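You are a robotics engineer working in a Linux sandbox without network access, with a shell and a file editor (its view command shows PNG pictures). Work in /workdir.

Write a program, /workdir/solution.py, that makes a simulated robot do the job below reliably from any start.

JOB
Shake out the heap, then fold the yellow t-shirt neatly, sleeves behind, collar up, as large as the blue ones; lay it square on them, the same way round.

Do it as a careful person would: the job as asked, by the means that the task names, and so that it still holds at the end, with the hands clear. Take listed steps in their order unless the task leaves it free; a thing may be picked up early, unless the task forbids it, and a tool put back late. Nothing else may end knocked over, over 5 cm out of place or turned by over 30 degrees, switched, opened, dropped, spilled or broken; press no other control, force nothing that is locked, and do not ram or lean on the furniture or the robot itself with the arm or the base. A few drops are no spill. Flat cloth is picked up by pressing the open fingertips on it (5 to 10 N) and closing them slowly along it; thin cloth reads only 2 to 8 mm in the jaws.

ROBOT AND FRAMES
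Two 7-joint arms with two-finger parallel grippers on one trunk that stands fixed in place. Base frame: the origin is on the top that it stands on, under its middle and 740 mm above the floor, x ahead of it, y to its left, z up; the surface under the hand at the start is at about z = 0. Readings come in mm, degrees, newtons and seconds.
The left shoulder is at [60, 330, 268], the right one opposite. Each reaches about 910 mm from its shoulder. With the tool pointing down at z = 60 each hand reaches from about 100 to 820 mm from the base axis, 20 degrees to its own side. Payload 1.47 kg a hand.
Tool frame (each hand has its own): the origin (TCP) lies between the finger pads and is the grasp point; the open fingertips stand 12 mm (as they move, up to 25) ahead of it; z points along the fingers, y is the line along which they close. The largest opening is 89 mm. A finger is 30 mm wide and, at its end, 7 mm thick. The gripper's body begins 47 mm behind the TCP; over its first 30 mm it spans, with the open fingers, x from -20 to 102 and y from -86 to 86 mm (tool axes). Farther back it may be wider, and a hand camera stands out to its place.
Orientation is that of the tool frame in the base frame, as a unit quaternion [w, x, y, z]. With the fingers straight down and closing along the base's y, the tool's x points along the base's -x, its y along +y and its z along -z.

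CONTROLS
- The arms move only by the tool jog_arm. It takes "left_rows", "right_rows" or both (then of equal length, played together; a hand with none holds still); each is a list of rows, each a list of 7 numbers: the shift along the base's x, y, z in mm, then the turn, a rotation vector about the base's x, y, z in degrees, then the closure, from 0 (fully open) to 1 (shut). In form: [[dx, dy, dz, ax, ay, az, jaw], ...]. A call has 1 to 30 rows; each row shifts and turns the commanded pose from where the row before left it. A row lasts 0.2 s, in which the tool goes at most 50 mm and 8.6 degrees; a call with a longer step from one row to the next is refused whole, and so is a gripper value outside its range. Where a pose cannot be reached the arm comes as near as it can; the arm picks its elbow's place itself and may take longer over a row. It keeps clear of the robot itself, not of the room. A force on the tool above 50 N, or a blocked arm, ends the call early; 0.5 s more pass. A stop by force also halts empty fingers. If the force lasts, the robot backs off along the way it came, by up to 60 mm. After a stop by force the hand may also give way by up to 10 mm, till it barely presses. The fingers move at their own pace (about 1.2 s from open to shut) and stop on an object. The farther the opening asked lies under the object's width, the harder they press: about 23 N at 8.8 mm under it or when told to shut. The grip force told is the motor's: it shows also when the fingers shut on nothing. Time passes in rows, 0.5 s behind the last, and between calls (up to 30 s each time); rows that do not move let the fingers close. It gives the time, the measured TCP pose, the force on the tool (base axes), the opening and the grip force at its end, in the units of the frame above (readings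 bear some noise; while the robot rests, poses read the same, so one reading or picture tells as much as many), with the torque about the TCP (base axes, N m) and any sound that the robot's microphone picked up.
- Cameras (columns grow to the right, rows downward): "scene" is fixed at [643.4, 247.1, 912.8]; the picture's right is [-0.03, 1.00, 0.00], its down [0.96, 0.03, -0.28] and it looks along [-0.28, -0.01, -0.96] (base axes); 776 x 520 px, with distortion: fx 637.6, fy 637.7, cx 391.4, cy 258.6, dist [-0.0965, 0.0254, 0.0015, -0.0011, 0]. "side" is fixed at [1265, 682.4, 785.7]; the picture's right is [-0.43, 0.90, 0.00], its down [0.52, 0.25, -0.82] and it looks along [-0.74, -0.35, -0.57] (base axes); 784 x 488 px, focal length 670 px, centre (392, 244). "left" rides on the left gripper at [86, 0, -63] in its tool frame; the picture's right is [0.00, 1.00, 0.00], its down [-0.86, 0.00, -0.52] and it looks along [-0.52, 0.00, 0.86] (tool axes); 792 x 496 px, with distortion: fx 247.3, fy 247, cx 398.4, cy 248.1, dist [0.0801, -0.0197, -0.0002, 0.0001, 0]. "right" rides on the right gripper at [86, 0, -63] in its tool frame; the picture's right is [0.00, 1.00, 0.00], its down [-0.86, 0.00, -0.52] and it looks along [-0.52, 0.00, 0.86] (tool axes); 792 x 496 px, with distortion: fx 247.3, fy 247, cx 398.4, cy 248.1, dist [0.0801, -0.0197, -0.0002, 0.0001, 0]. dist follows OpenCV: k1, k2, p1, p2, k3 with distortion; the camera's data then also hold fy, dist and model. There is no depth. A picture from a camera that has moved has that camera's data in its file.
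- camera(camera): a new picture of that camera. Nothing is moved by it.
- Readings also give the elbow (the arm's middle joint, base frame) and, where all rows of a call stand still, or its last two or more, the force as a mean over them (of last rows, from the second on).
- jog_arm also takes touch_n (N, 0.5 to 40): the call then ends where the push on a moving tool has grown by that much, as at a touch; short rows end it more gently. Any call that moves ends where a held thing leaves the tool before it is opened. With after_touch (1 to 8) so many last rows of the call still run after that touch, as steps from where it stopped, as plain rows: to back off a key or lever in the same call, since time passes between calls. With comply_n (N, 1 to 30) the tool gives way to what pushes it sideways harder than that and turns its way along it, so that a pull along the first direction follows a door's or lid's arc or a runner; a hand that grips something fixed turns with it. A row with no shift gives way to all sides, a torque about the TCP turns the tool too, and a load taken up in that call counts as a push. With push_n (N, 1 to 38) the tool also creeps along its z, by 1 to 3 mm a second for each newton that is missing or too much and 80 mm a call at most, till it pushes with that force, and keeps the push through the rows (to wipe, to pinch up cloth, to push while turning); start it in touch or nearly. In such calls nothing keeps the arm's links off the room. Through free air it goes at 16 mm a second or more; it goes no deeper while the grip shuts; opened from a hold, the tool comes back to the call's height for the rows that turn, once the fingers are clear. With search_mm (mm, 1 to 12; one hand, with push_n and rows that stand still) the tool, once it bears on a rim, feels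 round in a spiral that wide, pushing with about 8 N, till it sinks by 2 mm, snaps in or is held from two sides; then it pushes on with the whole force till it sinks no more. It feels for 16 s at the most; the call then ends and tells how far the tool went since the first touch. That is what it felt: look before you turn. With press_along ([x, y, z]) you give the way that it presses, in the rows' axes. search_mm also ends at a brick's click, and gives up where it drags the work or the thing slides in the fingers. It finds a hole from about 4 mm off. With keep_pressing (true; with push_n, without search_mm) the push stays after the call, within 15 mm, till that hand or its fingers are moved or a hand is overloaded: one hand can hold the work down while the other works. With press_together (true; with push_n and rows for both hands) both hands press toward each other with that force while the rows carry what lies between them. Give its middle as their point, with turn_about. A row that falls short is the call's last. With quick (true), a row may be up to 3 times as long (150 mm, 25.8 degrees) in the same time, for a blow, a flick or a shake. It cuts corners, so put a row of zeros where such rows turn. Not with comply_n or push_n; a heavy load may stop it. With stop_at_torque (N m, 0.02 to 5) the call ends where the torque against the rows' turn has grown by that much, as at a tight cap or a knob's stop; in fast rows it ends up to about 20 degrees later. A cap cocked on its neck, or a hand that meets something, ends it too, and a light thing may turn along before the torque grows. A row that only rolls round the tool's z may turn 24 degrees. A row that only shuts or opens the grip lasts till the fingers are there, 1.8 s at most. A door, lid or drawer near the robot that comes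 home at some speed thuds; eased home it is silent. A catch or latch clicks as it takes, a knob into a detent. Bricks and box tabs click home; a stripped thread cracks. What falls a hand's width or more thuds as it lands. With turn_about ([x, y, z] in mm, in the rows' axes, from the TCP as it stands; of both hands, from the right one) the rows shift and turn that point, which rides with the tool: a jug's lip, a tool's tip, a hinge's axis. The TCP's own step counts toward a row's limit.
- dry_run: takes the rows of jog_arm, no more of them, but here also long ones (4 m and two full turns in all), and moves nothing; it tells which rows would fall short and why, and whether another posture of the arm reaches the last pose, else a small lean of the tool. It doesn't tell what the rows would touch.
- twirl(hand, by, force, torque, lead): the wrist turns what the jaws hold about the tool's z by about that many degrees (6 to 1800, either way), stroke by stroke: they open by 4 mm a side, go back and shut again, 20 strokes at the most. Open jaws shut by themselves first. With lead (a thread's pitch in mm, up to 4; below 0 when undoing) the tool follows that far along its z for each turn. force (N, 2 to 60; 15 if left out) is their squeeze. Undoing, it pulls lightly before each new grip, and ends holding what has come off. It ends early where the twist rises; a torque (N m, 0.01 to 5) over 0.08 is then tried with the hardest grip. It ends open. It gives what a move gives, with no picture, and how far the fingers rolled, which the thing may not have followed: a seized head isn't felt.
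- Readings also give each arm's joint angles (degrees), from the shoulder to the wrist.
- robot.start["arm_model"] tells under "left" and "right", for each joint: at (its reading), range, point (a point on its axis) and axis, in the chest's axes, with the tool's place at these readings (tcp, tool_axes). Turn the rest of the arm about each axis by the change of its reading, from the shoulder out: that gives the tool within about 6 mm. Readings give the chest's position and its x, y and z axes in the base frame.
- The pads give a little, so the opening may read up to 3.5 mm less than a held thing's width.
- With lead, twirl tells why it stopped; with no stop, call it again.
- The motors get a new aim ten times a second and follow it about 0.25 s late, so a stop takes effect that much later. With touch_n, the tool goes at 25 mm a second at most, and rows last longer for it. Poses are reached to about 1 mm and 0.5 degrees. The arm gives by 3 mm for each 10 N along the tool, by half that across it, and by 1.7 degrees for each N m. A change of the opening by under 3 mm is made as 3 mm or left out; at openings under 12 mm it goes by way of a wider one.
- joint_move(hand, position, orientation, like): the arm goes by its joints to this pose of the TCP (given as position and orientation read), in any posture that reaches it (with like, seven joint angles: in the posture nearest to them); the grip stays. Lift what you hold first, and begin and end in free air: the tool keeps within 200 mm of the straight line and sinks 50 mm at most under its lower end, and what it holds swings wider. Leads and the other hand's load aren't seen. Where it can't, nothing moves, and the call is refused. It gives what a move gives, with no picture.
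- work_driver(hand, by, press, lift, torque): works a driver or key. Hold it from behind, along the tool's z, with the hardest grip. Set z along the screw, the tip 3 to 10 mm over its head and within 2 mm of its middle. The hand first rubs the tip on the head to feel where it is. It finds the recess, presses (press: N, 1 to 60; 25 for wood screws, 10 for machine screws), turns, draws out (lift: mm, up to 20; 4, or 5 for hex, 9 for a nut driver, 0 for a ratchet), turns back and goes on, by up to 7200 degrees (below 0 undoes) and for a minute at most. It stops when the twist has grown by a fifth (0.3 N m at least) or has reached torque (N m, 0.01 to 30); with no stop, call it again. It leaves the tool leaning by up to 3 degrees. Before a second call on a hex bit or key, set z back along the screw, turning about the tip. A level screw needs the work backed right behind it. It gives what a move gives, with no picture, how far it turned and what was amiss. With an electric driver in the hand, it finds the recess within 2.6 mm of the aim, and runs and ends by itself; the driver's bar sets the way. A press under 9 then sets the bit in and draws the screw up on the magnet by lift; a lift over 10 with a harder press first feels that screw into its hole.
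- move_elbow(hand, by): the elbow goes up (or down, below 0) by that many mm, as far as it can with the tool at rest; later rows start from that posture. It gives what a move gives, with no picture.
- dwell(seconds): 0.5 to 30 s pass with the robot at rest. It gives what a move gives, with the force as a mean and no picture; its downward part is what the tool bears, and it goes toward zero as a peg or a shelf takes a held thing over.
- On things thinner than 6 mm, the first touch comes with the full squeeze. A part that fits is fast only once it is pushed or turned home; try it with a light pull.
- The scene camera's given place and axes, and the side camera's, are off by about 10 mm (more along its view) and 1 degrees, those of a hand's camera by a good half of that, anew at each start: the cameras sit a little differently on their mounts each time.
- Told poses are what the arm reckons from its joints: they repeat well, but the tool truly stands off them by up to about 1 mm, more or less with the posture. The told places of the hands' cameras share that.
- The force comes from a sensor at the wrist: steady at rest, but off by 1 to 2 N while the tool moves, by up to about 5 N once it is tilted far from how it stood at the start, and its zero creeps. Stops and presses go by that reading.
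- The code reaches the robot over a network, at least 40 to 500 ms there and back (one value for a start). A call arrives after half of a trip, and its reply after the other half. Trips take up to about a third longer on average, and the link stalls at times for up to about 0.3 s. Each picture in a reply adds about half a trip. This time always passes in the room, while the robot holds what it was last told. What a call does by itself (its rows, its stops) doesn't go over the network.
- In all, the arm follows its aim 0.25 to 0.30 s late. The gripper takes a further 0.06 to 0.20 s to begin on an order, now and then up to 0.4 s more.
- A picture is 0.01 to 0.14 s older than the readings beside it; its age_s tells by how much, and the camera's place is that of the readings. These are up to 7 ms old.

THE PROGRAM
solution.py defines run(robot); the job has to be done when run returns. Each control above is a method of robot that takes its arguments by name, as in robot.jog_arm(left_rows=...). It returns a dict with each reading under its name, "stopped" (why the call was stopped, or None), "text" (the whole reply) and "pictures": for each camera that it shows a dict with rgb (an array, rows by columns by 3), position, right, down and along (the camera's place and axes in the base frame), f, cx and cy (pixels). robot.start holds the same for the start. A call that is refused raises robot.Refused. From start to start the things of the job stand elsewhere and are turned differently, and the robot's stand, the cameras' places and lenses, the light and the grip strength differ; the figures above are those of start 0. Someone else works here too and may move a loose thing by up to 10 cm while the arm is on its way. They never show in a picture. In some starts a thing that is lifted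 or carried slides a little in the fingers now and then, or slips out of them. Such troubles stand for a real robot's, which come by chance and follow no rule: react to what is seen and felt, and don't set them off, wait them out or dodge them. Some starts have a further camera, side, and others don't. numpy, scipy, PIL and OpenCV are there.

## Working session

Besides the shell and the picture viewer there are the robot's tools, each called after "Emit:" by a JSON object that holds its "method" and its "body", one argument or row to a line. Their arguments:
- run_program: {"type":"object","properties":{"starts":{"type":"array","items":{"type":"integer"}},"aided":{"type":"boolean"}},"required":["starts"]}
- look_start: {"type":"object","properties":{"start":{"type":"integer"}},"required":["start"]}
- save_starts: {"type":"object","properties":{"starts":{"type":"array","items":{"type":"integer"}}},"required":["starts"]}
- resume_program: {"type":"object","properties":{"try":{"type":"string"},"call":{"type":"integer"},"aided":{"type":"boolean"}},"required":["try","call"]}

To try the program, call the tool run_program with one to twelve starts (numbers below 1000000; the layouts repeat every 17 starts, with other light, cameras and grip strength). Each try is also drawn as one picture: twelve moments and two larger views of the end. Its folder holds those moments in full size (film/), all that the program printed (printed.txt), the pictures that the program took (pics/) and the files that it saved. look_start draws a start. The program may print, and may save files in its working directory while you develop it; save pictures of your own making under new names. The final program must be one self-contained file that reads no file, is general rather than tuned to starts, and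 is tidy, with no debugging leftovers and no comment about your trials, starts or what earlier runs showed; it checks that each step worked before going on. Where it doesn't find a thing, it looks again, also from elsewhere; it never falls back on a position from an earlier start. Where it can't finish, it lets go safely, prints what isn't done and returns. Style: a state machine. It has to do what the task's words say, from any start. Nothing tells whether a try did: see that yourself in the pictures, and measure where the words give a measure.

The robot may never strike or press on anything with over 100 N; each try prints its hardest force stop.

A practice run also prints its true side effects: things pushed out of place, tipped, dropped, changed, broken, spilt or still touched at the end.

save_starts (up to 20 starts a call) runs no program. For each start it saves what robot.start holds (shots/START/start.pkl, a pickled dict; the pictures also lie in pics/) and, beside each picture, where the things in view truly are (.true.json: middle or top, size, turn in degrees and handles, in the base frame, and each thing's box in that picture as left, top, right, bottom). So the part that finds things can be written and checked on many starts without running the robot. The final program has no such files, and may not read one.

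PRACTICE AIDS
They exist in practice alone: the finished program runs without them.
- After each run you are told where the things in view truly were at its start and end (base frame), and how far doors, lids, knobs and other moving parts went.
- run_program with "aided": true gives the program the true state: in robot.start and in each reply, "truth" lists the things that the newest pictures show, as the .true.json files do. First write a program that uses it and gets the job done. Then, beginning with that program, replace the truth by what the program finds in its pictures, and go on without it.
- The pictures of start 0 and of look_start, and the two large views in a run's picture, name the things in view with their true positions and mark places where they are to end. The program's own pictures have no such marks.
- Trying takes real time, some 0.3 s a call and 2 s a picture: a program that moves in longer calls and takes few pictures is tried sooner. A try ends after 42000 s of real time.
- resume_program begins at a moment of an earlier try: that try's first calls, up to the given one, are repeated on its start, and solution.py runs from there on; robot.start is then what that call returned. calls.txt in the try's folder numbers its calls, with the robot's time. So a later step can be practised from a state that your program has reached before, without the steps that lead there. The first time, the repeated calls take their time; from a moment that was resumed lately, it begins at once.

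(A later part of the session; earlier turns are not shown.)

```bash
cd /workdir; dev/f.sh 034_start1000 200 | grep -v "NECK\|PINCH\|profile" | cut -c1-170 | head -50; echo; dev/f.sh 034_start1005 200 | grep -v "NECK\|PINCH\|profile" | cut -c1-170 | head -60
```

```text
  PILE [ 498.7 -318.9    0. ] 210.7 [215.  243.1] 
  SEE 1 area 35252 open 0 flat 0 face 0 [] None  clock 100
  HOLD one sure 0.08  spot [638, -144] 168 side 1 keep 0 lift 1 s0.1 l[252, 104, 11]>[603, -137, 9] 3s
REFUSED joint_move it found no way there; nothing moved
REFUSED joint_move it found no way there; nothing moved
REFUSED joint_move it found no way there; nothing moved
REFUSED joint_move it found no way there; nothing moved
REFUSED joint_move it found no way there; nothing moved
  TROUBLE Trouble('the right hand did not get where it was sent')
  SEE 2 area 63472 open 0 flat 0 face 0 [] None  clock 1158
  HOLD one sure 0.51  spot [638, -187] 156 side 1 keep 0 lift 1 s0.1 l[341, -24, 9]>[606, -173, 9] 2s
  SEE 3 area 57544 open 0 flat 0 face 0 [] None  clock 1747
  HOLD AS sure 0.30  spot [172, -276] 60 side -1 keep 0 lift 1 s1.6 l[289, -2, 10]>[25, -151, 9] r[637, -153, 10]>[354, -341, 34] 5s
  SEE 4 area 89184 open 0 flat 0 face 0 [] None  clock 2586
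  HOLD AS sure 0.66  spot [152, -300] 48 side -1 keep 0 lift 1 s1.4 l[93, -98, 12]>[34, -147, 10] r[455, -189, 8]>[317, -401, 11] 6s
  SEE 5 area 147668 open 0 flat 0 face 0 [ 4.8 -0.   0.5  0.1  2.2] ([422, -14], 221)  clock 3096
  HOLD HH sure 0.98  spot [406, -213] 120 side -1 keep 0 lift 1 s0.2 l[299, 86, 9]>[252, -261, 9] r[509, -141, 7]>[525, -104, 11] 5s
  FACE -1 call 137 frame [ 390.  -225.1] 121.4
  SEE 6 area 160148 open 1 flat 0 face -1 [0.5 0.5 1.2 0.5 1.1] ([390, -225], 121)  clock 4421
  HOLD HH sure 1.00  spot [152, -300] 36 side -1 keep -1 lift 0.87 s2.5 l[515, -143, 4]>[88, -152, 8] r[265, -287, 7]>[273, -407, 10] 11s
Traceback (most recent call last):
  File "solution.py", line 2945, in run
    try: Capped(Logged(robot)).run()
         ~~~~~~~~~~~~~~~~~~~~~~~~~^^
  File "solution.py", line 2478, in run
    state = self.step(state)
  File "solution.py", line 2486, in step
    return getattr(self, state.name.lower())()
           ~~~~~~~~~~~~~~~~~~~~~~~~~~~~~~~~~^^
  File "solution.py", line 2918, in shake_out
    try: return super().shake_out()
                ~~~~~~~~~~~~~~~~~^^
  File "solution.py", line 2579, in shake_out
    self.handler.stretch(course, 5)
    ~~~~~~~~~~~~~~~~~~~~^^^^^^^^^^^
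  File "solution.py", line 2859, in g
    try: r=f(s,*a,**k)
           ~^^^^^^^^^^
  File "solution.py", line 1510, in stretch
    self.check_course(course, key)
    ~~~~~~~~~~~~~~~~~^^^^^^^^^^^^^
  File "solution.py", line 1458, in check_course
    if not course.go_on(key, {hand: self.body.posture(hand) for hand in course.hands}):
           ~~~~~~~~~~~~^^^^^^^^^^^^^^^^^^^^^^^^^^^^^^^^^^^^^^^^^^^^^^^^^^^^^^^^^^^^^^^
  File "solution.py", line 2880, in spy_go_on
    if c.strain>10: pickle.dump(c,open('course%d.pkl'%(time.time()%1e5),'wb'))
                    ~~~~~~~~~~~^^^^^^^^^^^^^^^^^^^^^^^^^^^^^^^^^^^^^^^^^^^^^^^
_pickle.PicklingError: Can't pickle <class '<run_path>.Course'>: import of module '<run_path>' failed

  PILE [-213.    96.5    0. ] 49.0 [216.9 244.9] 
  SEE 1 area 32876 open 0 flat 0 face 0 [] None  clock 166
  HOLD one sure 0.04  spot [618, -114] 180 side 1 keep 0 lift 1 s0.0 r[360, -161, 8]>[583, -114, 9] 3s
  SEE 2 area 60304 open 0 flat 0 face 0 [] None  clock 1063
  HOLD one sure 0.47  spot [618, -114] 180 side 1 keep 0 lift 1 s0.0 r[346, -141, 11]>[583, -114, 10] 2s
  SEE 3 area 92172 open 0 flat 0 face 0 [] None  clock 1593
  HOLD one sure 0.82  spot [618, -114] 180 side 1 keep 0 lift 1 s0.0 r[591, -101, 7]>[583, -114, 9] 17s
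  SEE 4 area 64280 open 0 flat 0 face 0 [] None  clock 2124
  HOLD HS sure 0.70  spot [173, -349] 36 side -1 keep 0 lift 1 s2.6 l[598, -116, 8]>[66, -142, 9] r[140, -171, 12]>[336, -514, 15] 4s
  SEE 5 area 129216 open 0 flat 0 face 0 [7.7 0.  0.3 0.1 3.9] ([462, -118], 218)  clock 2693
  HOLD HH sure 0.98  spot [278, 139] 276 side -1 keep 0 lift 1 s2.3 l[345, -12, 8]>[438, 121, 10] r[545, -252, 8]>[125, 88, 11] 10s
  FACE -1 call 123 frame [279.3 141. ] 276.3
  SEE 6 area 171496 open 1 flat 1 face -1 [0.7 0.6 0.5 0.4 0. ] ([279, 141], 276)  clock 3227
  HOLD HH sure 1.00  spot [575, -30] 216 side 1 keep 1 lift 1 s0.8 l[424, 140, 6]>[454, 77, 10] r[137, 111, 4]>[639, -178, 10] 5s
  FACE 1 call 146 frame [562.9 -29.3] 216.1
  SEE 7 area 174756 open 1 flat 1 face 1 [ 1.1  0.4  0.7  0.4 -0.3] ([563, -29], 216)  clock 4143
  FOLDS {1: 98} FOLD_SIDE [563, -29] 216.1 
  TAKE 10 keys s1.9 l[125, -36, 9]>[298, -274, 11] r[457, 84, 5]>[516, 4, 13]
  FOLDS {1: 105, -1: 92} FOLD_SIDE [577, -35] 215.9 
  TAKE 10 keys s0.0 l[647, -162, 8]>[593, -88, 14] r[450, -375, 5]>[331, -210, 29]
  FOLDS {1: 104, -1: 85} FOLD_HALF [577, -25] 217.9 
  TAKE 10 keys s0.6 l[172, -229, 14]>[537, 39, 31] r[257, -357, 14]>[630, -69, 29]
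  TROUBLE Trouble('the move was stopped: stopped in row 3 (left hand): the arm was blocked (forearm on something outside); the commanded pose is now the measured one')
  ROOM_FOR ['left'] [0, 0, 33] of [0, 0, 33] 0s
  ROOM_FOR ['right'] [0, 0, 42] of [0, 0, 42] 0s
  SEE 10 area 72868 open 0 flat 0 face 0 [] None  clock 5022
  HOLD HS sure 0.64  spot [532, 13] 228 side 1 keep 0 lift 1 s3.2 l[601, -105, 9]>[338, 141, 11] r[347, -300, 12]>[680, -167, 12] 6s
  SEE 11 area 125620 open 0 flat 0 face 0 [4.9 0.4 2.7 1.3 4.2] ([275, 92], 322)  clock 5626
  HOLD HS sure 0.93  spot [532, 13] 228 side 1 keep 0 lift 1 s2.9 l[195, -23, 7]>[338, 141, 11] r[415, -322, 11]>[680, -167, 12] 4s
Traceback (most recent call last):
  File "solution.py", line 2945, in run
    try: Capped(Logged(robot)).run()
         ~~~~~~~~~~~~~~~~~~~~~~~~~^^
  File "solution.py", line 2478, in run
    state = self.step(state)
  File "solution.py", line 2486, in step
    return getattr(self, state.name.lower())()
           ~~~~~~~~~~~~~~~~~~~~~~~~~~~~~~~~~^^
  File "solution.py", line 2918, in shake_out
    try: return super().shake_out()
                ~~~~~~~~~~~~~~~~~^^
  File "solution.py", line 2579, in shake_out
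    self.handler.stretch(course, 5)
    ~~~~~~~~~~~~~~~~~~~~^^^^^^^^^^^
  File "solution.py", line 2859, in g
    try: r=f(s,*a,**k)
           ~^^^^^^^^^^
  File "solution.py", line 1510, in stretch
    self.check_course(course, key)
    ~~~~~~~~~~~~~~~~~^^^^^^^^^^^^^
  File "solution.py", line 1458, in check_course
    if not course.go_on(key, {hand: self.body.posture(hand) for hand in course.hands}):
           ~~~~~~~~~~~~^^^^^^^^^^^^^^^^^^^^^^^^^^^^^^^^^^^^^^^^^^^^^^^^^^^^^^^^^^^^^^^
  File "solution.py", line 2880, in spy_go_on
    if c.strain>10: pickle.dump(c,open('course%d.pkl'%(time.time()%1e5),'wb'))
                    ~~~~~~~~~~~^^^^^^^^^^^^^^^^^^^^^^^^^^^^^^^^^^^^^^^^^^^^^^^
_pickle.PicklingError: Can't pickle <class '<run_path>.Course'>: import of module '<run_path>' failed
```

```bash
cd /workdir; export OPENBLAS_NUM_THREADS=1; cp -r src src_034; python /tmp/a3.py | cut -c1-175 | sed 's/  */ /g' | awk '{print}' | cut -d'|' -f1,3 | tail -60; sed -n 1,30p src/a_geom.py
```

```text
019 0 L0 #5 spot 274 418 348 lift 1 span 339 | area 114 []
019 0 L0 #7 spot 274 418 348 lift 1 span 296 | area 168 [0.6 0.7 0.5 0.4 0.1]
019 0 L0 #9 spot 274 418 336 lift 0.87 span 310 | area 176 [ 0.6 0.6 0.5 0.4 -0.3]
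019 2 L2 #5 spot 296 127 276 lift 1 span 320 | area 156 [1.1 0.3 1.5 0.2 0.8]
019 2 L2 #6 spot 596 -38 216 lift 1 span None | area 160 [0.7 0.2 1.4 0.3 0.5]
019 3 L3 #9 spot 554 44 216 lift 1 span 322 | area 173 [ 0.6 0.6 0.8 0. -0.2]
019 5 L5 #7 spot 548 43 216 lift 1 span 320 | area 163 [0.6 0.8 0.9 0.5 0.4]
019 8 L8 #8 spot 399 556 312 lift 1 span 314 | area 172 [ 0.7 0.8 0.9 0.1 -0.1]
019 9 L9 #7 spot 607 -88 204 lift 1 span 322 | area 159 [0.8 0.2 1.2 0.3 0.6]
025 34 L0 #8 spot 342 495 324 lift 1 span 290 | area 176 [ 0.9 1. 0.8 0.1 -0.3]
025 35 L1 #4 spot 301 493 336 lift 1 span 322 | area 178 [ 0.8 0.7 0.6 0.2 -0.5]
025 36 L2 #6 spot 558 -11 216 lift 1 span 330 | area 168 [0.7 0.8 0.9 0.1 0.1]
025 36 L2 #21 spot 558 -11 216 lift 1 span 319 | area 168 [ 0.7 -0. 0.6 0.3 0.1]
025 38 L4 #7 spot 508 39 216 lift 1 span 319 | area 165 [0.6 0.5 1. 0.2 0.2]
025 38 L4 #9 spot 252 165 276 lift 1 span None | area 163 [0.4 0.4 1. 0.3 0.3]
025 38 L4 #10 spot 529 60 228 lift 1 span None | area 166 [0.4 0.6 1.5 0.1 0.2]
025 43 L9 #6 spot 608 -101 204 lift 1 span 294 | area 166 [0.6 0.6 1. 0.4 0.2]
025 43 L9 #7 spot 204 -40 324 lift 0.87 span 316 | area 164 [1. 0.2 1.1 0.1 0.3]
025 43 L9 #9 spot 608 -101 204 lift 1 span 320 | area 173 [ 0.7 1.1 0.8 0.2 -0.2]
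031 106 L4 #6 spot 405 144 240 lift 1 span 291 | area 155 [0.8 0.5 1. 0.7 0.8]
031 106 L4 #8 spot 257 165 276 lift 1 span 292 | area 168 [0.6 0.7 0.9 0.3 0.1]
031 109 L7 #5 spot 560 -6 216 lift 1 span 281 | area 161 [1. 0.5 1. 0.5 0.4]
031 109 L7 #7 spot 560 -6 216 lift 0.87 span 300 | area 162 [0.4 0.3 0.9 0.5 0.4]
031 109 L7 #9 spot 560 -6 216 lift 0.87 span 323 | area 166 [0.7 0.4 1.1 0.1 0.2]
031 109 L7 #11 spot 560 -6 216 lift 0.87 span 325 | area 162 [0.3 0.3 0.9 0.2 0.4]
031 111 L9 #6 spot 607 -103 204 lift 1 span 327 | area 168 [0.6 0.6 1.1 0.3 0.1]
031 113 L11 #6 spot 306 455 336 lift 1 span 285 | area 158 [ 0.9 -0.2 0.4 0.6 0.7]
031 113 L11 #10 spot 306 455 336 lift 1 span 307 | area 172 [ 0.6 0.6 0.2 0.2 -0.1]
031 116 L14 #10 spot 367 -469 48 lift 1 span None | area 152 [1. 0.1 1. 0.6 1. ]
032 104 L2 #7 spot 197 12 324 lift 0.87 span 310 | area 166 [0.6 0.4 1. 0.5 0.5]
032 104 L2 #9 spot 579 -27 216 lift 1 span None | area 166 [0.7 0.3 0.8 0.6 0.5]
032 105 L3 #11 spot 254 165 276 lift 1 span 321 | area 162 [1.2 0.2 1.2 0.2 0.9]
032 112 L10 #8 spot 599 -13 216 lift 1 span 323 | area 176 [ 0.8 0.6 0.3 0.1 -0.4]
032 114 L12 #6 spot 251 167 276 lift 1 span 300 | area 166 [0.4 0.6 1. 0.4 0.5]
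032 128 L9 #5 spot 608 -101 204 lift 1 span None | area 170 [0.6 0.6 1. 0.2 0.1]
034 1000 L14 #6 spot 406 -213 120 lift 1 span 318 | area 160 [0.5 0.5 1.2 0.5 1.1]
034 1002 L16 #5 spot 489 62 228 lift 1 span 318 | area 159 [1. 0.1 1.3 0.5 1.2]
034 1002 L16 #6 spot 255 168 276 lift 1 span 319 | area 157 [1. 0.2 1.1 0.3 1.3]
034 1002 L16 #7 spot 255 168 276 lift 1 span 320 | area 156 [1. 0.1 1.1 0.4 1.4]
034 1002 L16 #8 spot 255 168 276 lift 1 span 316 | area 157 [0.9 0.1 1.2 0.3 1.3]
034 1002 L16 #9 spot 255 168 276 lift 1 span 318 | area 153 [1.1 0. 1.5 0.3 1.7]
034 1002 L16 #10 spot 255 168 276 lift 1 span 314 | area 154 [1.2 0.1 1.3 0.3 1.6]
034 1002 L16 #11 spot 255 168 276 lift 1 span 310 | area 155 [0.8 0. 1.3 0.3 1.5]
034 1002 L16 #12 spot 255 168 276 lift 1 span 313 | area 156 [1. 0.2 1.1 0.4 1.4]
034 1003 L0 #7 spot 321 520 324 lift 1 span 330 | area 178 [ 0.8 0.8 0.6 0.2 -0.6]
034 1004 L1 #7 spot 296 496 336 lift 1 span 306 | area 175 [ 0.9 0.8 0.8 0.6 -0.3]
034 1005 L2 #6 spot 278 139 276 lift 1 span 303 | area 171 [0.7 0.6 0.5 0.4 0. ]
034 1005 L2 #7 spot 575 -30 216 lift 1 span 294 | area 174 [ 1.1 0.4 0.7 0.4 -0.3]
import base64
import collections
import contextlib
import functools
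import itertools
import re
from enum import Enum

import cv2
import numpy as np
from scipy import ndimage as ndi
from scipy.optimize import least_squares
from scipy.spatial.transform import Rotation

HANDS = ("left", "right")
UP = np.array([0.0, 0.0, 1.0])
CORNERS = np.array([(-1, -1), (1, -1), (1, 1), (-1, 1)])


class Trouble(Exception):
    """A step did not work; the state machine looks again and goes on from what it sees."""


class Slip(Trouble):
    """The cloth has left a hand."""


class NoWay(Trouble):
    """The arms cannot do a step where the shirt lies."""
```

```bash
cd /workdir; export OPENBLAS_NUM_THREADS=1; cat > /tmp/e1.py <<'EOF'
import sys; sys.path.insert(0,'/workdir/dev')
from ed import edit
edit('src/a_geom.py',('import re\n','import re\nimport time\n'))
edit('src/b_arm.py',
('''    def widen(self, change, first=0):
        """Move the hands' keys from the first on apart by so much."""
        line = unit((self.places["left"] - self.places["right"]) * [1, 1, 0])
        line[:first] = 0
        self.places = {hand: self.places[hand] + side * change / 2 * line for hand, side in zip(HANDS, (1, -1))}
''','''    def widen(self, change, first=0, share=0.5):
        """Move the hands' keys from the first on apart by so much, of which the left hand's go a share."""
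        line = unit((self.places["left"] - self.places["right"]) * [1, 1, 0])
        line[:first] = 0
        self.places = {hand: self.places[hand] + part * change * line for hand, part in zip(HANDS, (share, share - 1))}
'''),
('''            self.polish(5)
        return self.strain < 14
''','''            self.polish(5)
        return self.strain < 14

    def narrow(self, change, key, postures):
        """Go on with the hands nearer each other: both give way alike or, where an arm has no room for that, only one."""
        before = self.places, self.settled, self.strain
        for share in (0.5, 0, 1):
            self.places, self.settled, self.strain = before
            self.widen(-change, share=share)
            if self.go_on(key, postures):
                return True
        return False
'''))
edit('src/e_moves.py',
('''        course.widen(-short)
        self.check_course(course, key)
''','''        if not course.narrow(short, key, {hand: self.body.posture(hand) for hand in HANDS}):
            raise Trouble("the arms cannot lay out cloth that is held so narrow")
'''))
edit('src/f_plans.py',
('ONE_HAND = Hold(0.25, 0, 520, 220, [(0, 40), (0, 480)])','ONE_HAND = Hold(0.25, 0, 520, 220, [(0, 40), (0, 420)])'),
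('''        direct = all(''','''        if hold is HOLDS["HH"]:     # the hanging sleeves are not to brush the robot's columns
            sleeves = frames.at(list(itertools.product((-215, -110, 0, 110, 215), (450, 555))))
            cramped += (np.maximum(10 - handler.from_posts(sleeves).min(1), 0) / 16) ** 2
        direct = all('''))
edit('src/e_moves.py',
('''    def free(self, points, over_edge=0.0, over_pile=0.0):''','''    def from_posts(self, points):
        return np.minimum.reduce([norm(points[..., :2] - post[:2]) - post[2] - 12 for post in self.planner.posts[:3]])

    def free(self, points, over_edge=0.0, over_pile=0.0):'''),
('''        gaps = [norm(points[..., :2] - post[:2]) - post[2] - 12 for post in self.planner.posts[:3]]
        return np.minimum.reduce(gaps + [self.room.from_walls(points), self.room.on_table(points) + over_edge,
                                         self.room.pile.outside(points) + over_pile])
''','''        return np.minimum.reduce([self.from_posts(points), self.room.from_walls(points),
                                  self.room.on_table(points) + over_edge, self.room.pile.outside(points) + over_pile])
'''))
edit('src/h_holds.py',
('''        self.used = []          # the holds so far, and the area that the shirt covered before each
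''','''        self.used = []          # the layings so far, and the area that the shirt covered before each
'''),
('''    def freshness(self, hold, spread):
        """A hold counts for less each time that it has lately failed to spread the shirt."""
        areas = [area for _, area in self.used[1:]] + [spread.area]
        alike = (HOLDS["HH"], SWAP) if hold is SWAP else (hold,)
        vain = sum(last in alike and after < 1.1 * before for (last, before), after in list(zip(self.used, areas))[-4:])
        return 1 if spread.flat else (0.75 if spread.open or self.hem else 0.55) ** vain
''','''    def slack(self):
        """How far from flat the shirt may lie: the farther, the more often in a row it has been laid by its hem."""
        by_hem = itertools.takewhile(lambda used: used[0].hold in (HOLDS["HH"], SWAP), reversed(self.used))
        return min(1.1 + 0.14 * len(list(by_hem)), 1.8)

    def vain(self, hold, spread):
        """The layings from such a hold that have lately failed to spread the shirt."""
        areas = [area for _, area in self.used[1:]] + [spread.area]
        alike = (HOLDS["HH"], SWAP) if hold is SWAP else (hold,)
        return [laying for (laying, before), after in list(zip(self.used, areas))[-4:]
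                if laying.hold in alike and after < 1.1 * before and not spread.flat]

    def gain(self, choice, spread):
        """What a choice promises. Its hold counts for less each time that it has been in vain,
        and nothing comes of one hand taking the cloth where one hand has just let it go."""
        if choice.hold is ONE_HAND and any(
                last.hold is ONE_HAND and norm(choice.grips[0].middle - last.spot.origin) < 80 for last, _ in self.used[-1:]):
            return -HANDLING
        return 3 * HANDLING * choice.worth * (0.75 if spread.open or self.hem else 0.55) ** len(self.vain(choice.hold, spread))
'''),
('''    def taken(self, choice, area):
        """Keep in mind how the shirt, which covered so much, has been taken up."""
        self.used.append((choice.hold, area))
''','''    def taken(self, laying, area):
        """Keep in mind that the shirt, which covered so much, has been taken up for this laying."""
        self.used.append((laying, area))
'''),
('''        ways = [(0.4 * cost - 3 * HANDLING * choice.worth * self.freshness(choice.hold, spread), choice, grips)
''','''        ways = [(0.4 * cost - self.gain(choice, spread), choice, grips)
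'''),
('''                liking = spots.liking(choice.hold, choice.sureness, choice.keeping_side(grips))
''','''                stale = sum(7 * spots.nearness(laying.spot, 100) for laying in self.vain(choice.hold, spread))
                liking = spots.liking(choice.hold, choice.sureness, choice.keeping_side(grips))
                liking = {side: costs + stale for side, costs in liking.items()}
'''))
edit('src/i_job.py',
('MOST_HANDLINGS, MOST_STEPS = 40, 150\n','MOST_STEPS = 200\nLONGEST = 38000.0       # seconds after which the shirt is not taken up again\n'),
('''        self.body = Body(robot)
''','''        self.body, self.deadline = Body(robot), time.time() + LONGEST
'''),
('        self.packet, self.moves = None, 0\n','        self.packet, self.neat, self.moves = None, False, 0\n'),
('''        if self.handlings >= MOST_HANDLINGS:
            raise Unfinished(f"the shirt has been handled {MOST_HANDLINGS} times")
''','''        if time.time() > self.deadline:
            raise Unfinished("the time is up")
'''),
('''            raise Trouble("the jaws have not caught the cloth")
''','''            raise Trouble("the jaws have not caught the cloth")
        self.handler.check_course(course, 1)
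'''),
('Spread(self.outline, 1 + 0.04 * len(self.shaker.used))','Spread(self.outline, self.shaker.slack())'),
('self.shaker.taken(choice, self.spread.area)','self.shaker.taken(laying, self.spread.area)'),
('''        draped = self.moves and norm(self.packet.origin - self.room.pile.origin) > 28
        if max(flaws.values()) > (2.5 if draped else 1 + 0.01 * self.handlings):
            self.plan_ahead()
            return self.start_over(f"the folded shirt is not neat: {max(flaws, key=flaws.get)}")
        if misfit < ON_PILE + min(self.moves, 5):
            return State.DONE
''','''        worst, placed = max(flaws, key=flaws.get), misfit < ON_PILE + min(self.moves, 5)
        self.neat = flaws[worst] < 1 + 0.01 * min(self.handlings, 40)
        if self.neat and placed:
            return State.DONE
        # A shirt that hangs over the pile's edge looks less neat than it is, and drawing it into place may smooth it.
        if not self.neat and (placed or not self.moves or flaws[worst] > min(1 + misfit / 30, 2.5)):
            self.plan_ahead()
            return self.start_over(f"the folded shirt is not neat: {worst}")
'''),
('''            if self.carrier.misfit(self.packet) < NEAR_ENOUGH:''','''            if self.neat and self.carrier.misfit(self.packet) < NEAR_ENOUGH:'''))
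edit('dev/hooks.py',
("        if c.strain>10: pickle.dump(c,open('course%d.pkl'%(time.time()%1e5),'wb'))\n",''),
('lib.MOST_HANDLINGS=int(os.environ.get("MOST",40))','MOST=int(os.environ.get("MOST",99))'),
("        if s.folds is not None: print('  TAKE'","        if s.handlings>=globals().get('MOST',99): raise Unfinished('most')\n        if s.folds is not None: print('  TAKE'"))
EOF
python /tmp/e1.py; python dev/build.py; cat dev/build.py; cat /tmp/smoke.py; grep -n "MOST_HANDLINGS" -r dev/*.py src; (B1=1 ELL=10 MOST=9 timeout 560 dev/mk.sh 16 &  B1=1 ELL=10 MOST=9 timeout 560 dev/mk.sh 6; wait); for i in 16 6; do grep -v "NECK\|PINCH\|profile\|AIM" /tmp/mock_$i.txt | cut -c1-170 | tail -40; done
```

```text
"""python dev/build.py NET [hooks file] -> solution.py"""
import sys,glob,pickle,base64,textwrap,numpy as np
sys.path.insert(0,'/workdir/dev')
def weights(name):
    import net; P=list(pickle.load(open(f'/workdir/data/{name}.net','rb')).P); P[-1]=P[-1][:,:3]
    q=np.clip(np.round(np.arcsinh(np.concatenate([p.ravel() for p in P])*20)*24),-127,127).astype('i1'); s=base64.b85encode(q.tobytes(),pad=True).decode()
    open('/workdir/src/z_weights.py','w').write('\n\n# The weights of the network in landmarks(), a byte each.\nWEIGHTS = """\n'+'\n'.join(s[i:i+120] for i in range(0,len(s),120))+'\n"""\n')
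if __name__=='__main__':
    if sys.argv[1]!='-': weights(sys.argv[1])
    s=''.join(open(f).read() for f in sorted(glob.glob('/workdir/src/[a-z]_*.py')))
    for f in sys.argv[2:]: s+='\n\n'+open(f).read()
    open('/workdir/solution.py','w').write(s); print(len(s.splitlines()),'lines')
import sys,os; sys.path.insert(0,'/workdir/dev'); sys.path.insert(0,'/workdir')
import mock,solution
os.chdir('/tmp/smoke'); solution.MOST_HANDLINGS=int(sys.argv[2]); solution.run(mock.Mock(int(sys.argv[1]),0,slip=0))
  HOLD HH sure 0.64  spot [497, 102] 228 side 1 keep 0 lift 1 strain 3.3 cost 17 l[208, -120, 6]>[357, 182, 10] lean 6 r[373, -315, 10]>[591, -29, 13] lean 16 6s
  STRETCH span 337 1s
seeing how the yellow shirt lies
  SEE 4 area 142320 open 0 flat 0 face 0 [ 2.5 -0.1  0.7  1.2  2.7] ([516, 102], 223)  clock 133
shaking the shirt out
  HOLD AA sure 0.98  spot [519, 81] 228 side 1 keep 0 lift 1 strain 0.6 cost 5 l[122, -68, 11]>[384, 156, 11] lean 18 r[298, -254, 12]>[607, -45, 14] lean 22 5s
  STRETCH span 312 1s
seeing how the yellow shirt lies
  SEE 5 area 134448 open 0 flat 0 face 0 [ 3.6 -0.2  1.2  1.7  3.4] ([252, -296], 57)  clock 152
shaking the shirt out
  HOLD HH sure 0.39  spot [497, 102] 228 side 1 keep 0 lift 1 strain 3.2 cost 11 l[176, -142, 7]>[357, 182, 11] lean 6 r[334, -317, 12]>[591, -29, 12] lean 22 6s
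  STRETCH span 291 1s
seeing how the yellow shirt lies
  SEE 6 area 140508 open 0 flat 0 face 0 [ 3.6 -0.3  0.8  1.9  2.9] ([471, 136], 226)  clock 173
shaking the shirt out
  HOLD AS sure 0.96  spot [519, 81] 228 side 1 keep 0 lift 1 strain 1.0 cost 7 l[107, -75, 11]>[354, 182, 11] lean 19 r[406, -266, 9]>[637, -72, 12] lean 12 6s
  STRETCH span 416 1s
seeing how the yellow shirt lies
  SEE 7 area 135620 open 0 flat 0 face 0 [ 4.5 -0.1  0.6  1.2  3.3] ([258, -246], 58)  clock 193
shaking the shirt out
  HOLD SS sure 0.97  spot [455, 102] 240 side 1 keep 0 lift 1 strain 1.2 cost 21 l[239, 157, 12]>[238, 187, 15] lean 22 r[607, -80, 7]>[637, -43, 13] lean 6 6s
  STRETCH span 494 1s
seeing how the yellow shirt lies
  SEE 8 area 107032 open 0 flat 0 face 0 [] None  clock 215
shaking the shirt out
  HOLD HS sure 0.88  spot [455, 102] 240 side 1 keep 0 lift 1 strain 0.3 cost 7 l[619, -45, 9]>[238, 187, 15] lean 11 r[406, -264, 8]>[637, -43, 15] lean 9 6s
  GO_ON key 5 strain 0.3 (planned 0.8) dq {'l': [-4, 5, -2, -7, 1, 1, -6], 'r': [-11, 1, 2, 16, 23, -6, 18]} {'l': [100, 20, -4, 59, -8, 102, 36], 'r': [128, -56, -69, 68
  STRETCH span 400 1s
seeing how the yellow shirt lies
  FACE -1 cross 0 call 0 frame [ 555.6 -161.1] 162.2
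  SEE 9 area 149536 open 1 flat 0 face -1 [ 2.2 -0.3  0.5  0.9  2. ] ([556, -161], 162)  clock 238
shaking the shirt out
  HOLD AA sure 0.70  spot [519, 81] 228 side 1 keep 0 lift 1 strain 1.8 cost 16 l[234, 66, 10]>[384, 156, 12] lean 13 r[131, -172, 12]>[607, -45, 13] lean 22 7s
  STRETCH span 306 1s
seeing how the yellow shirt lies
  SEE 10 area 141844 open 0 flat 0 face 0 [4.2 0.1 0.9 0.3 2.7] ([234, -207], 48)  clock 259
shaking the shirt out
  HOLD HH sure 0.97  spot [497, 102] 228 side 1 keep 0 lift 1 strain 1.0 cost 14 l[136, -90, 10]>[357, 182, 11] lean 14 r[359, -286, 10]>[591, -29, 11] lean 16 5s
Not done: the yellow shirt does not lie folded on the pile. Stopped while shaking the shirt out: most.
=== END 16 extent [ 527.7 -167.6] [1008.6  256.4] sim 411 s, real 282 s
  STRETCH span 290 1s
seeing how the yellow shirt lies
  FACE -1 cross 0 call 0 frame [533.1  85. ] 230.6
  SEE 4 area 147316 open 1 flat 0 face -1 [ 1.9 -0.2  1.2  1.2  2.2] ([533, 85], 231)  clock 129
shaking the shirt out
  HOLD swap sure 1.00  spot [392, 39] 252 side 1 keep -1 lift 1 strain 1.9 cost 12 l[414, 164, 4]>[231, 55, 11] lean 6 r[598, -40, 6]>[531, -43, 9] lean 10 6s
  STRETCH span 322 0s
seeing how the yellow shirt lies
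  SEE 5 area 97024 open 0 flat 0 face 0 [] None  clock 150
shaking the shirt out
  HOLD HH sure 1.00  spot [583, -23] 216 side 1 keep 1 lift 1 strain 1.1 cost 10 l[514, -22, 6]>[462, 84, 10] lean 11 r[253, 62, 5]>[647, -171, 12] lean 8 8s
  STRETCH span 315 1s
seeing how the yellow shirt lies
  FACE 1 cross 0 call 0 frame [590.7  -4. ] 210.0
  SEE 6 area 145656 open 1 flat 0 face 1 [ 1.8 -0.2  1.5  1.1  2.4] ([591, -4], 210)  clock 176
shaking the shirt out
  HOLD HH sure 1.00  spot [583, -23] 216 side 1 keep 1 lift 1 strain 1.1 cost 14 l[487, 82, 4]>[462, 84, 9] lean 6 r[652, -140, 3]>[647, -171, 9] lean 6 8s
  STRETCH span 353 1s
seeing how the yellow shirt lies
  FACE 1 cross 0 call 0 frame [573.7 -34.8] 210.7
  SEE 7 area 152632 open 1 flat 0 face 1 [ 0.7 -0.2  1.3  0.4  1.8] ([574, -35], 211)  clock 201
shaking the shirt out
  HOLD HH sure 1.00  spot [583, -23] 216 side 1 keep 1 lift 1 strain 1.1 cost 14 l[478, 82, 4]>[462, 84, 9] lean 6 r[637, -169, 3]>[647, -171, 9] lean 6 5s
  STRETCH span 353 1s
seeing how the yellow shirt lies
  FACE 1 cross 0 call 0 frame [567.9 -38.3] 214.4
  SEE 8 area 153536 open 1 flat 1 face 1 [ 0.5 -0.2  1.   0.3  1.7] ([568, -38], 214)  clock 221
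  REHEARSE [568, -38] 214 folding -4.9 12s
  FOLDS {1: 96} FOLD_SIDE [568, -38] 214.4 
folding a side in
  TAKE 10 keys strain 0.9 cost 2 l[152, -79, 4]>[263, -240, 12] lean 6 r[462, 79, 5]>[523, -10, 12] lean 8
checking the folded sides
  FOLDS {1: 91, -1: 102} FOLD_SIDE [563, -31] 214.1 
folding a side in
  TAKE 10 keys strain 0.0 cost 3 l[636, -175, 8]>[577, -88, 15] lean 17 r[366, -407, 7]>[262, -255, 32] lean 15
checking the folded sides
  FOLDS {1: 91, -1: 92} FOLD_HALF [554, -24] 216.2 
folding the shirt in half
Not done: the yellow shirt does not lie folded on the pile. Stopped while folding the shirt in half: most.
=== END 6 extent [ 482.9 -295.1] [856.3 174.6] sim 372 s, real 274 s
Traceback (most recent call last):
  File "/workdir/dev/build.py", line 9, in <module>
    if sys.argv[1]!='-': weights(sys.argv[1])
       ~~~~~~~~^^^
IndexError: list index out of range
```

```bash
cd /workdir; grep -n "class Planner" -A75 src/b_arm.py | sed -n 1,80p; grep -h "GO_ON key 1" /tmp/mock_16.txt /tmp/mock_6.txt | cut -c1-150
```

```text
187:class Planner:
188-    """Finds postures and paths that keep the arms off the room, the pole and each other."""
189-
190-    def __init__(self, arms, room):
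191-        self.arms, self.room = arms, room
192-        for arm in arms.values():
193-            arm.confine(room)
194-        self.rng = np.random.default_rng(0)
195-        self.known = collections.defaultdict(list)      # the settings of courses found so far, by their length
196-        # What stays of an arm wherever it is moved aside: its column and the room round its shoulder.
197-        rank = np.arange(len(RADII))
198-        column = np.where(rank[:, None] < 4, UP * (45 + 70 * rank[:, None]),
199-                          55 * heading(60.0 * rank) + UP * (270 + 60 * ((rank[:, None] - 4) // 6)))
200-        self.columns = {hand: arm.base + column for hand, arm in arms.items()}
201-        # What hanging cloth has to pass: x, y and radius of the feet, the pole and the bar on it.
202-        self.posts = np.array([(*arm.base[:2], 52) for arm in arms.values()] + [(0, 0, 46), (-72, 0, 30)])
203-
204-    def gaps(self, centres, others=None):
205-        """The gaps from an arm's spheres to the room, to its own shoulder and to the other arm's spheres."""
206-        own = sphere_gaps(centres[..., WRIST:, :], RADII[WRIST:], centres[..., :SHOULDER + 1, :], RADII[:SHOULDER + 1])
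207-        between = [] if others is None else [sphere_gaps(centres, RADII, others, RADII)]
208-        return np.concatenate([self.room.gaps(centres)[..., 4:], own - OWN_MARGIN, *between], -1)
209-
210-    def clearance(self, hand, q, others=None):
211-        return self.gaps(self.arms[hand].spheres(q), others).min(-1)
212-
213-    def faults(self, hand, q, miss, gaps):
214-        """What is amiss in each posture: 0 where there is room to spare, over 3 where it will not do."""
215-        limits = self.arms[hand].limits
216-        spare = np.degrees(np.minimum(q - limits[:, 0], limits[:, 1] - q))
217-        spare[..., 3] = np.minimum(np.degrees(limits[3, 1] - q[..., 3]), 1.75 + np.maximum(spare[..., 3], 0) / 2)
218-        return np.maximum(np.concatenate([(ROOMY - gaps) / 9, (10 - spare) / 2.5, miss[..., None] / 3 - 1], -1), 0)
219-
220-    def strain(self, hand, q, miss, others=None):
221-        """Under 1 for a posture with room to spare, over 10 for one that will not do."""
222-        return self.faults(hand, q, miss, self.gaps(self.arms[hand].spheres(q), others)).max(-1) ** 2
223-
224-    def tucked(self, hand):
225-        """A posture with the arm drawn in and turned to where it has room."""
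226-        q = np.radians(TUCKED + self.rng.normal(size=(12, 7)) * [50, 5, 5, 4, 5, 10, 30])
227-        return q[(self.clearance(hand, q, self.columns[other(hand)]) + 99 * self.arms[hand].plain(q)).argmax()]
228-
229-    def route(self, hand, start, goal, others, floor):
230-        """Postures that lead from start to goal by straight joint moves, the hand staying above floor.
231-        Among the postures tried on the way are some with the arm tucked in, to turn past the pole."""
232-        arm = self.arms[hand]
233-        ends = np.array([start, goal])
234-        at_ends = self.clearance(hand, ends, others)
235-        floor = min(floor, arm.pose(ends)[0][:, 2].min() - 15)
236-
237-        def roomy(q):
238-            """Only near a tight start or goal may the arm be as tight as there."""
239-            least = (at_ends - 3 + 25 * np.abs(q[:, None] - ends).max(2)).min(1)
240-            return self.clearance(hand, q, others) > np.minimum(least, 25)
241-
242-        def free(a, b):
243-            q = (a[:, None] + np.linspace(0, 1, 22)[:, None] * (b - a)[:, None]).reshape(-1, 7)
244-            ok = roomy(q) & (arm.pose(q)[0][:, 2] > floor)
245-            return ok.reshape(len(a), -1).all(1)
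246-
247-        if free(ends[:1], ends[1:])[0]:
248-            return [goal]
249-        trees = [[[start]], [[goal]]]
250-        for attempt in range(14):
251-            mix = self.rng.uniform(-0.1, 1.1, size=(150, 7))
252-            via = start + mix * (goal - start) + self.rng.normal(size=(150, 7)) * (0.2 + 0.06 * attempt)
253-            if attempt:
254-                via[:60, 1:6] = np.radians(TUCKED[1:6] + self.rng.normal(size=(60, 5)) * [12, 12, 9, 15, 20])
255-                via[:30, 0] = ends[np.arange(30) % 2, 0] + 0.15 * self.rng.normal(size=30)
256-            via = np.clip(via, arm.limits[:, 0] + 0.1, arm.limits[:, 1] - 0.1)
257-            via = via[roomy(via) & arm.plain(via)]
258-            if not len(via):
259-                continue
260-            links = []
261-            for tree in trees:
262-                tips = np.array([branch[-1] for branch in tree])
```

```bash
cd /workdir; export OPENBLAS_NUM_THREADS=1; python dev/mkinline.py 10500; cat > /tmp/smoke.py <<'EOF'
import sys,os; sys.path.insert(0,'/workdir/dev'); sys.path.insert(0,'/workdir')
import mock,runpy
os.makedirs('/tmp/smoke',exist_ok=True); os.chdir('/tmp/smoke')
g=runpy.run_path('/workdir/solution.py'); g['run'].__globals__['MOST']=int(sys.argv[2]); g['run'].__globals__['LONGEST']=float(os.environ.get('LONGEST',38000)); g['run'](mock.Mock(int(sys.argv[1]),0,slip=0))
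EOF
FLAT=1 B1=1 ELL=10 timeout 400 python /tmp/smoke.py 8 7 2>&1 | grep -v "NECK\|profile\|AIM\|PINCH" | cut -c1-160 | tail -32
```

```text
2981 lines
  HOLD HH sure 1.00  spot [374, 522] 324 side -1 keep -1 lift 1 strain 1.4 cost 6 l[365, 539, 5]>[495, 629, 10] lean 7 r[240, 263, 4]>[310, 374, 13] lean 6 11s
174 joint_move left  | think 11.1 real 0/183 t 305.5(+8.2)  l[363, 542, 134] w89.0 f0 r[310, -1, 299] w89.0 f0 dq 0
175 joint_move right  | think 0.0 real 0/183 t 314.2(+8.7)  l[363, 542, 134] w89.0 f0 r[237, 262, 133] w89.0 f0 dq 0
  DRY 
176 camera left  | think 0.0 real 1/184 t 314.2(+0.0) 
177 camera right  | think 0.5 real 1/185 t 314.2(+0.0) 
178 jog_arm 4  | think 0.5 real 0/186 t 315.9(+1.7)  l[366, 542, 31] w36.0 f0 r[237, 265, 30] w36.0 f0
179 jog_arm 4 push | think 0.0 real 1/187 t 317.2(+1.3)  l[371, 529, 29] w3.5 f0 r[251, 269, 28] w3.5 f0
180 jog_arm 1  | think 0.0 real 0/187 t 317.9(+0.7)  l[371, 529, 29] w3.5 f0 r[251, 269, 28] w3.5 f0
181 jog_arm 3  | think 0.1 real 0/188 t 319.0(+1.1)  l[415, 505, 159] w3.5 f0 r[305, 251, 157] w3.5 f0
182 jog_arm 8  | think 0.1 real 1/188 t 321.1(+2.1)  l[874, 315, 479] w3.5 f0 r[726, 72, 489] w3.5 f0
183 jog_arm 4  | think 0.0 real 0/189 t 323.2(+2.1)  l[894, 344, 479] w3.5 f0 r[706, 43, 489] w3.5 f0
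  STRETCH span 346 1s
184 jog_arm 18  | think 0.1 real 1/190 t 327.3(+4.1)  l[492, 636, 34] w3.5 f0 r[310, 366, 37] w3.5 f0
185 jog_arm 7  | think 0.0 real 0/191 t 329.2(+1.9)  l[485, 662, 139] w89.0 f0 r[283, 363, 142] w89.0 f0
seeing how the yellow shirt lies
186 joint_move left  | think 0.3 real 0/191 t 336.6(+7.4)  l[648, 409, 350] w89.0 f0 r[283, 363, 142] w89.0 f0 dq 0
187 joint_move right  | think 0.0 real 0/191 t 340.7(+4.1)  l[648, 409, 350] w89.0 f0 r[417, 275, 377] w89.0 f0 dq 0
188 camera right  | think 0.0 real 1/192 t 340.7(+0.0) 
189 camera left  | think 0.0 real 1/193 t 340.7(+0.0) 
190 camera scene  | think 0.0 real 1/193 t 340.7(+0.0) 
191 joint_move left  | think 0.9 real 0/194 t 344.6(+3.9)  l[671, 334, 206] w89.0 f0 r[417, 275, 377] w89.0 f0 dq 0
192 joint_move right  | think 0.0 real 0/194 t 347.2(+2.6)  l[671, 334, 206] w89.0 f0 r[579, 153, 217] w89.0 f0 dq 0
193 camera left  | think 0.0 real 1/195 t 347.2(+0.0) 
194 camera right  | think 0.0 real 1/196 t 347.2(+0.0) 
195 camera scene  | think 0.0 real 1/196 t 347.2(+0.0) 
  FACE 1 call 195 frame [385.7 507.2] 324.4
  SEE 8 area 154076 open 1 flat 1 face 1 [ 0.9 -0.1  1.3  0.3  1.6] ([386, 507], 324) TRUE open 0.18 top 130.0 cross 8 clock 181
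  REHEARSE [386, 507] 324 folding 152.2 12s
  FOLDS {1: 97} FOLD_SIDE [386, 507] 324.4 TRUE open 0.18 top 130.0 cross 8
folding a side in
Not done: the yellow shirt does not lie folded on the pile. Stopped while folding a side in: most.
```

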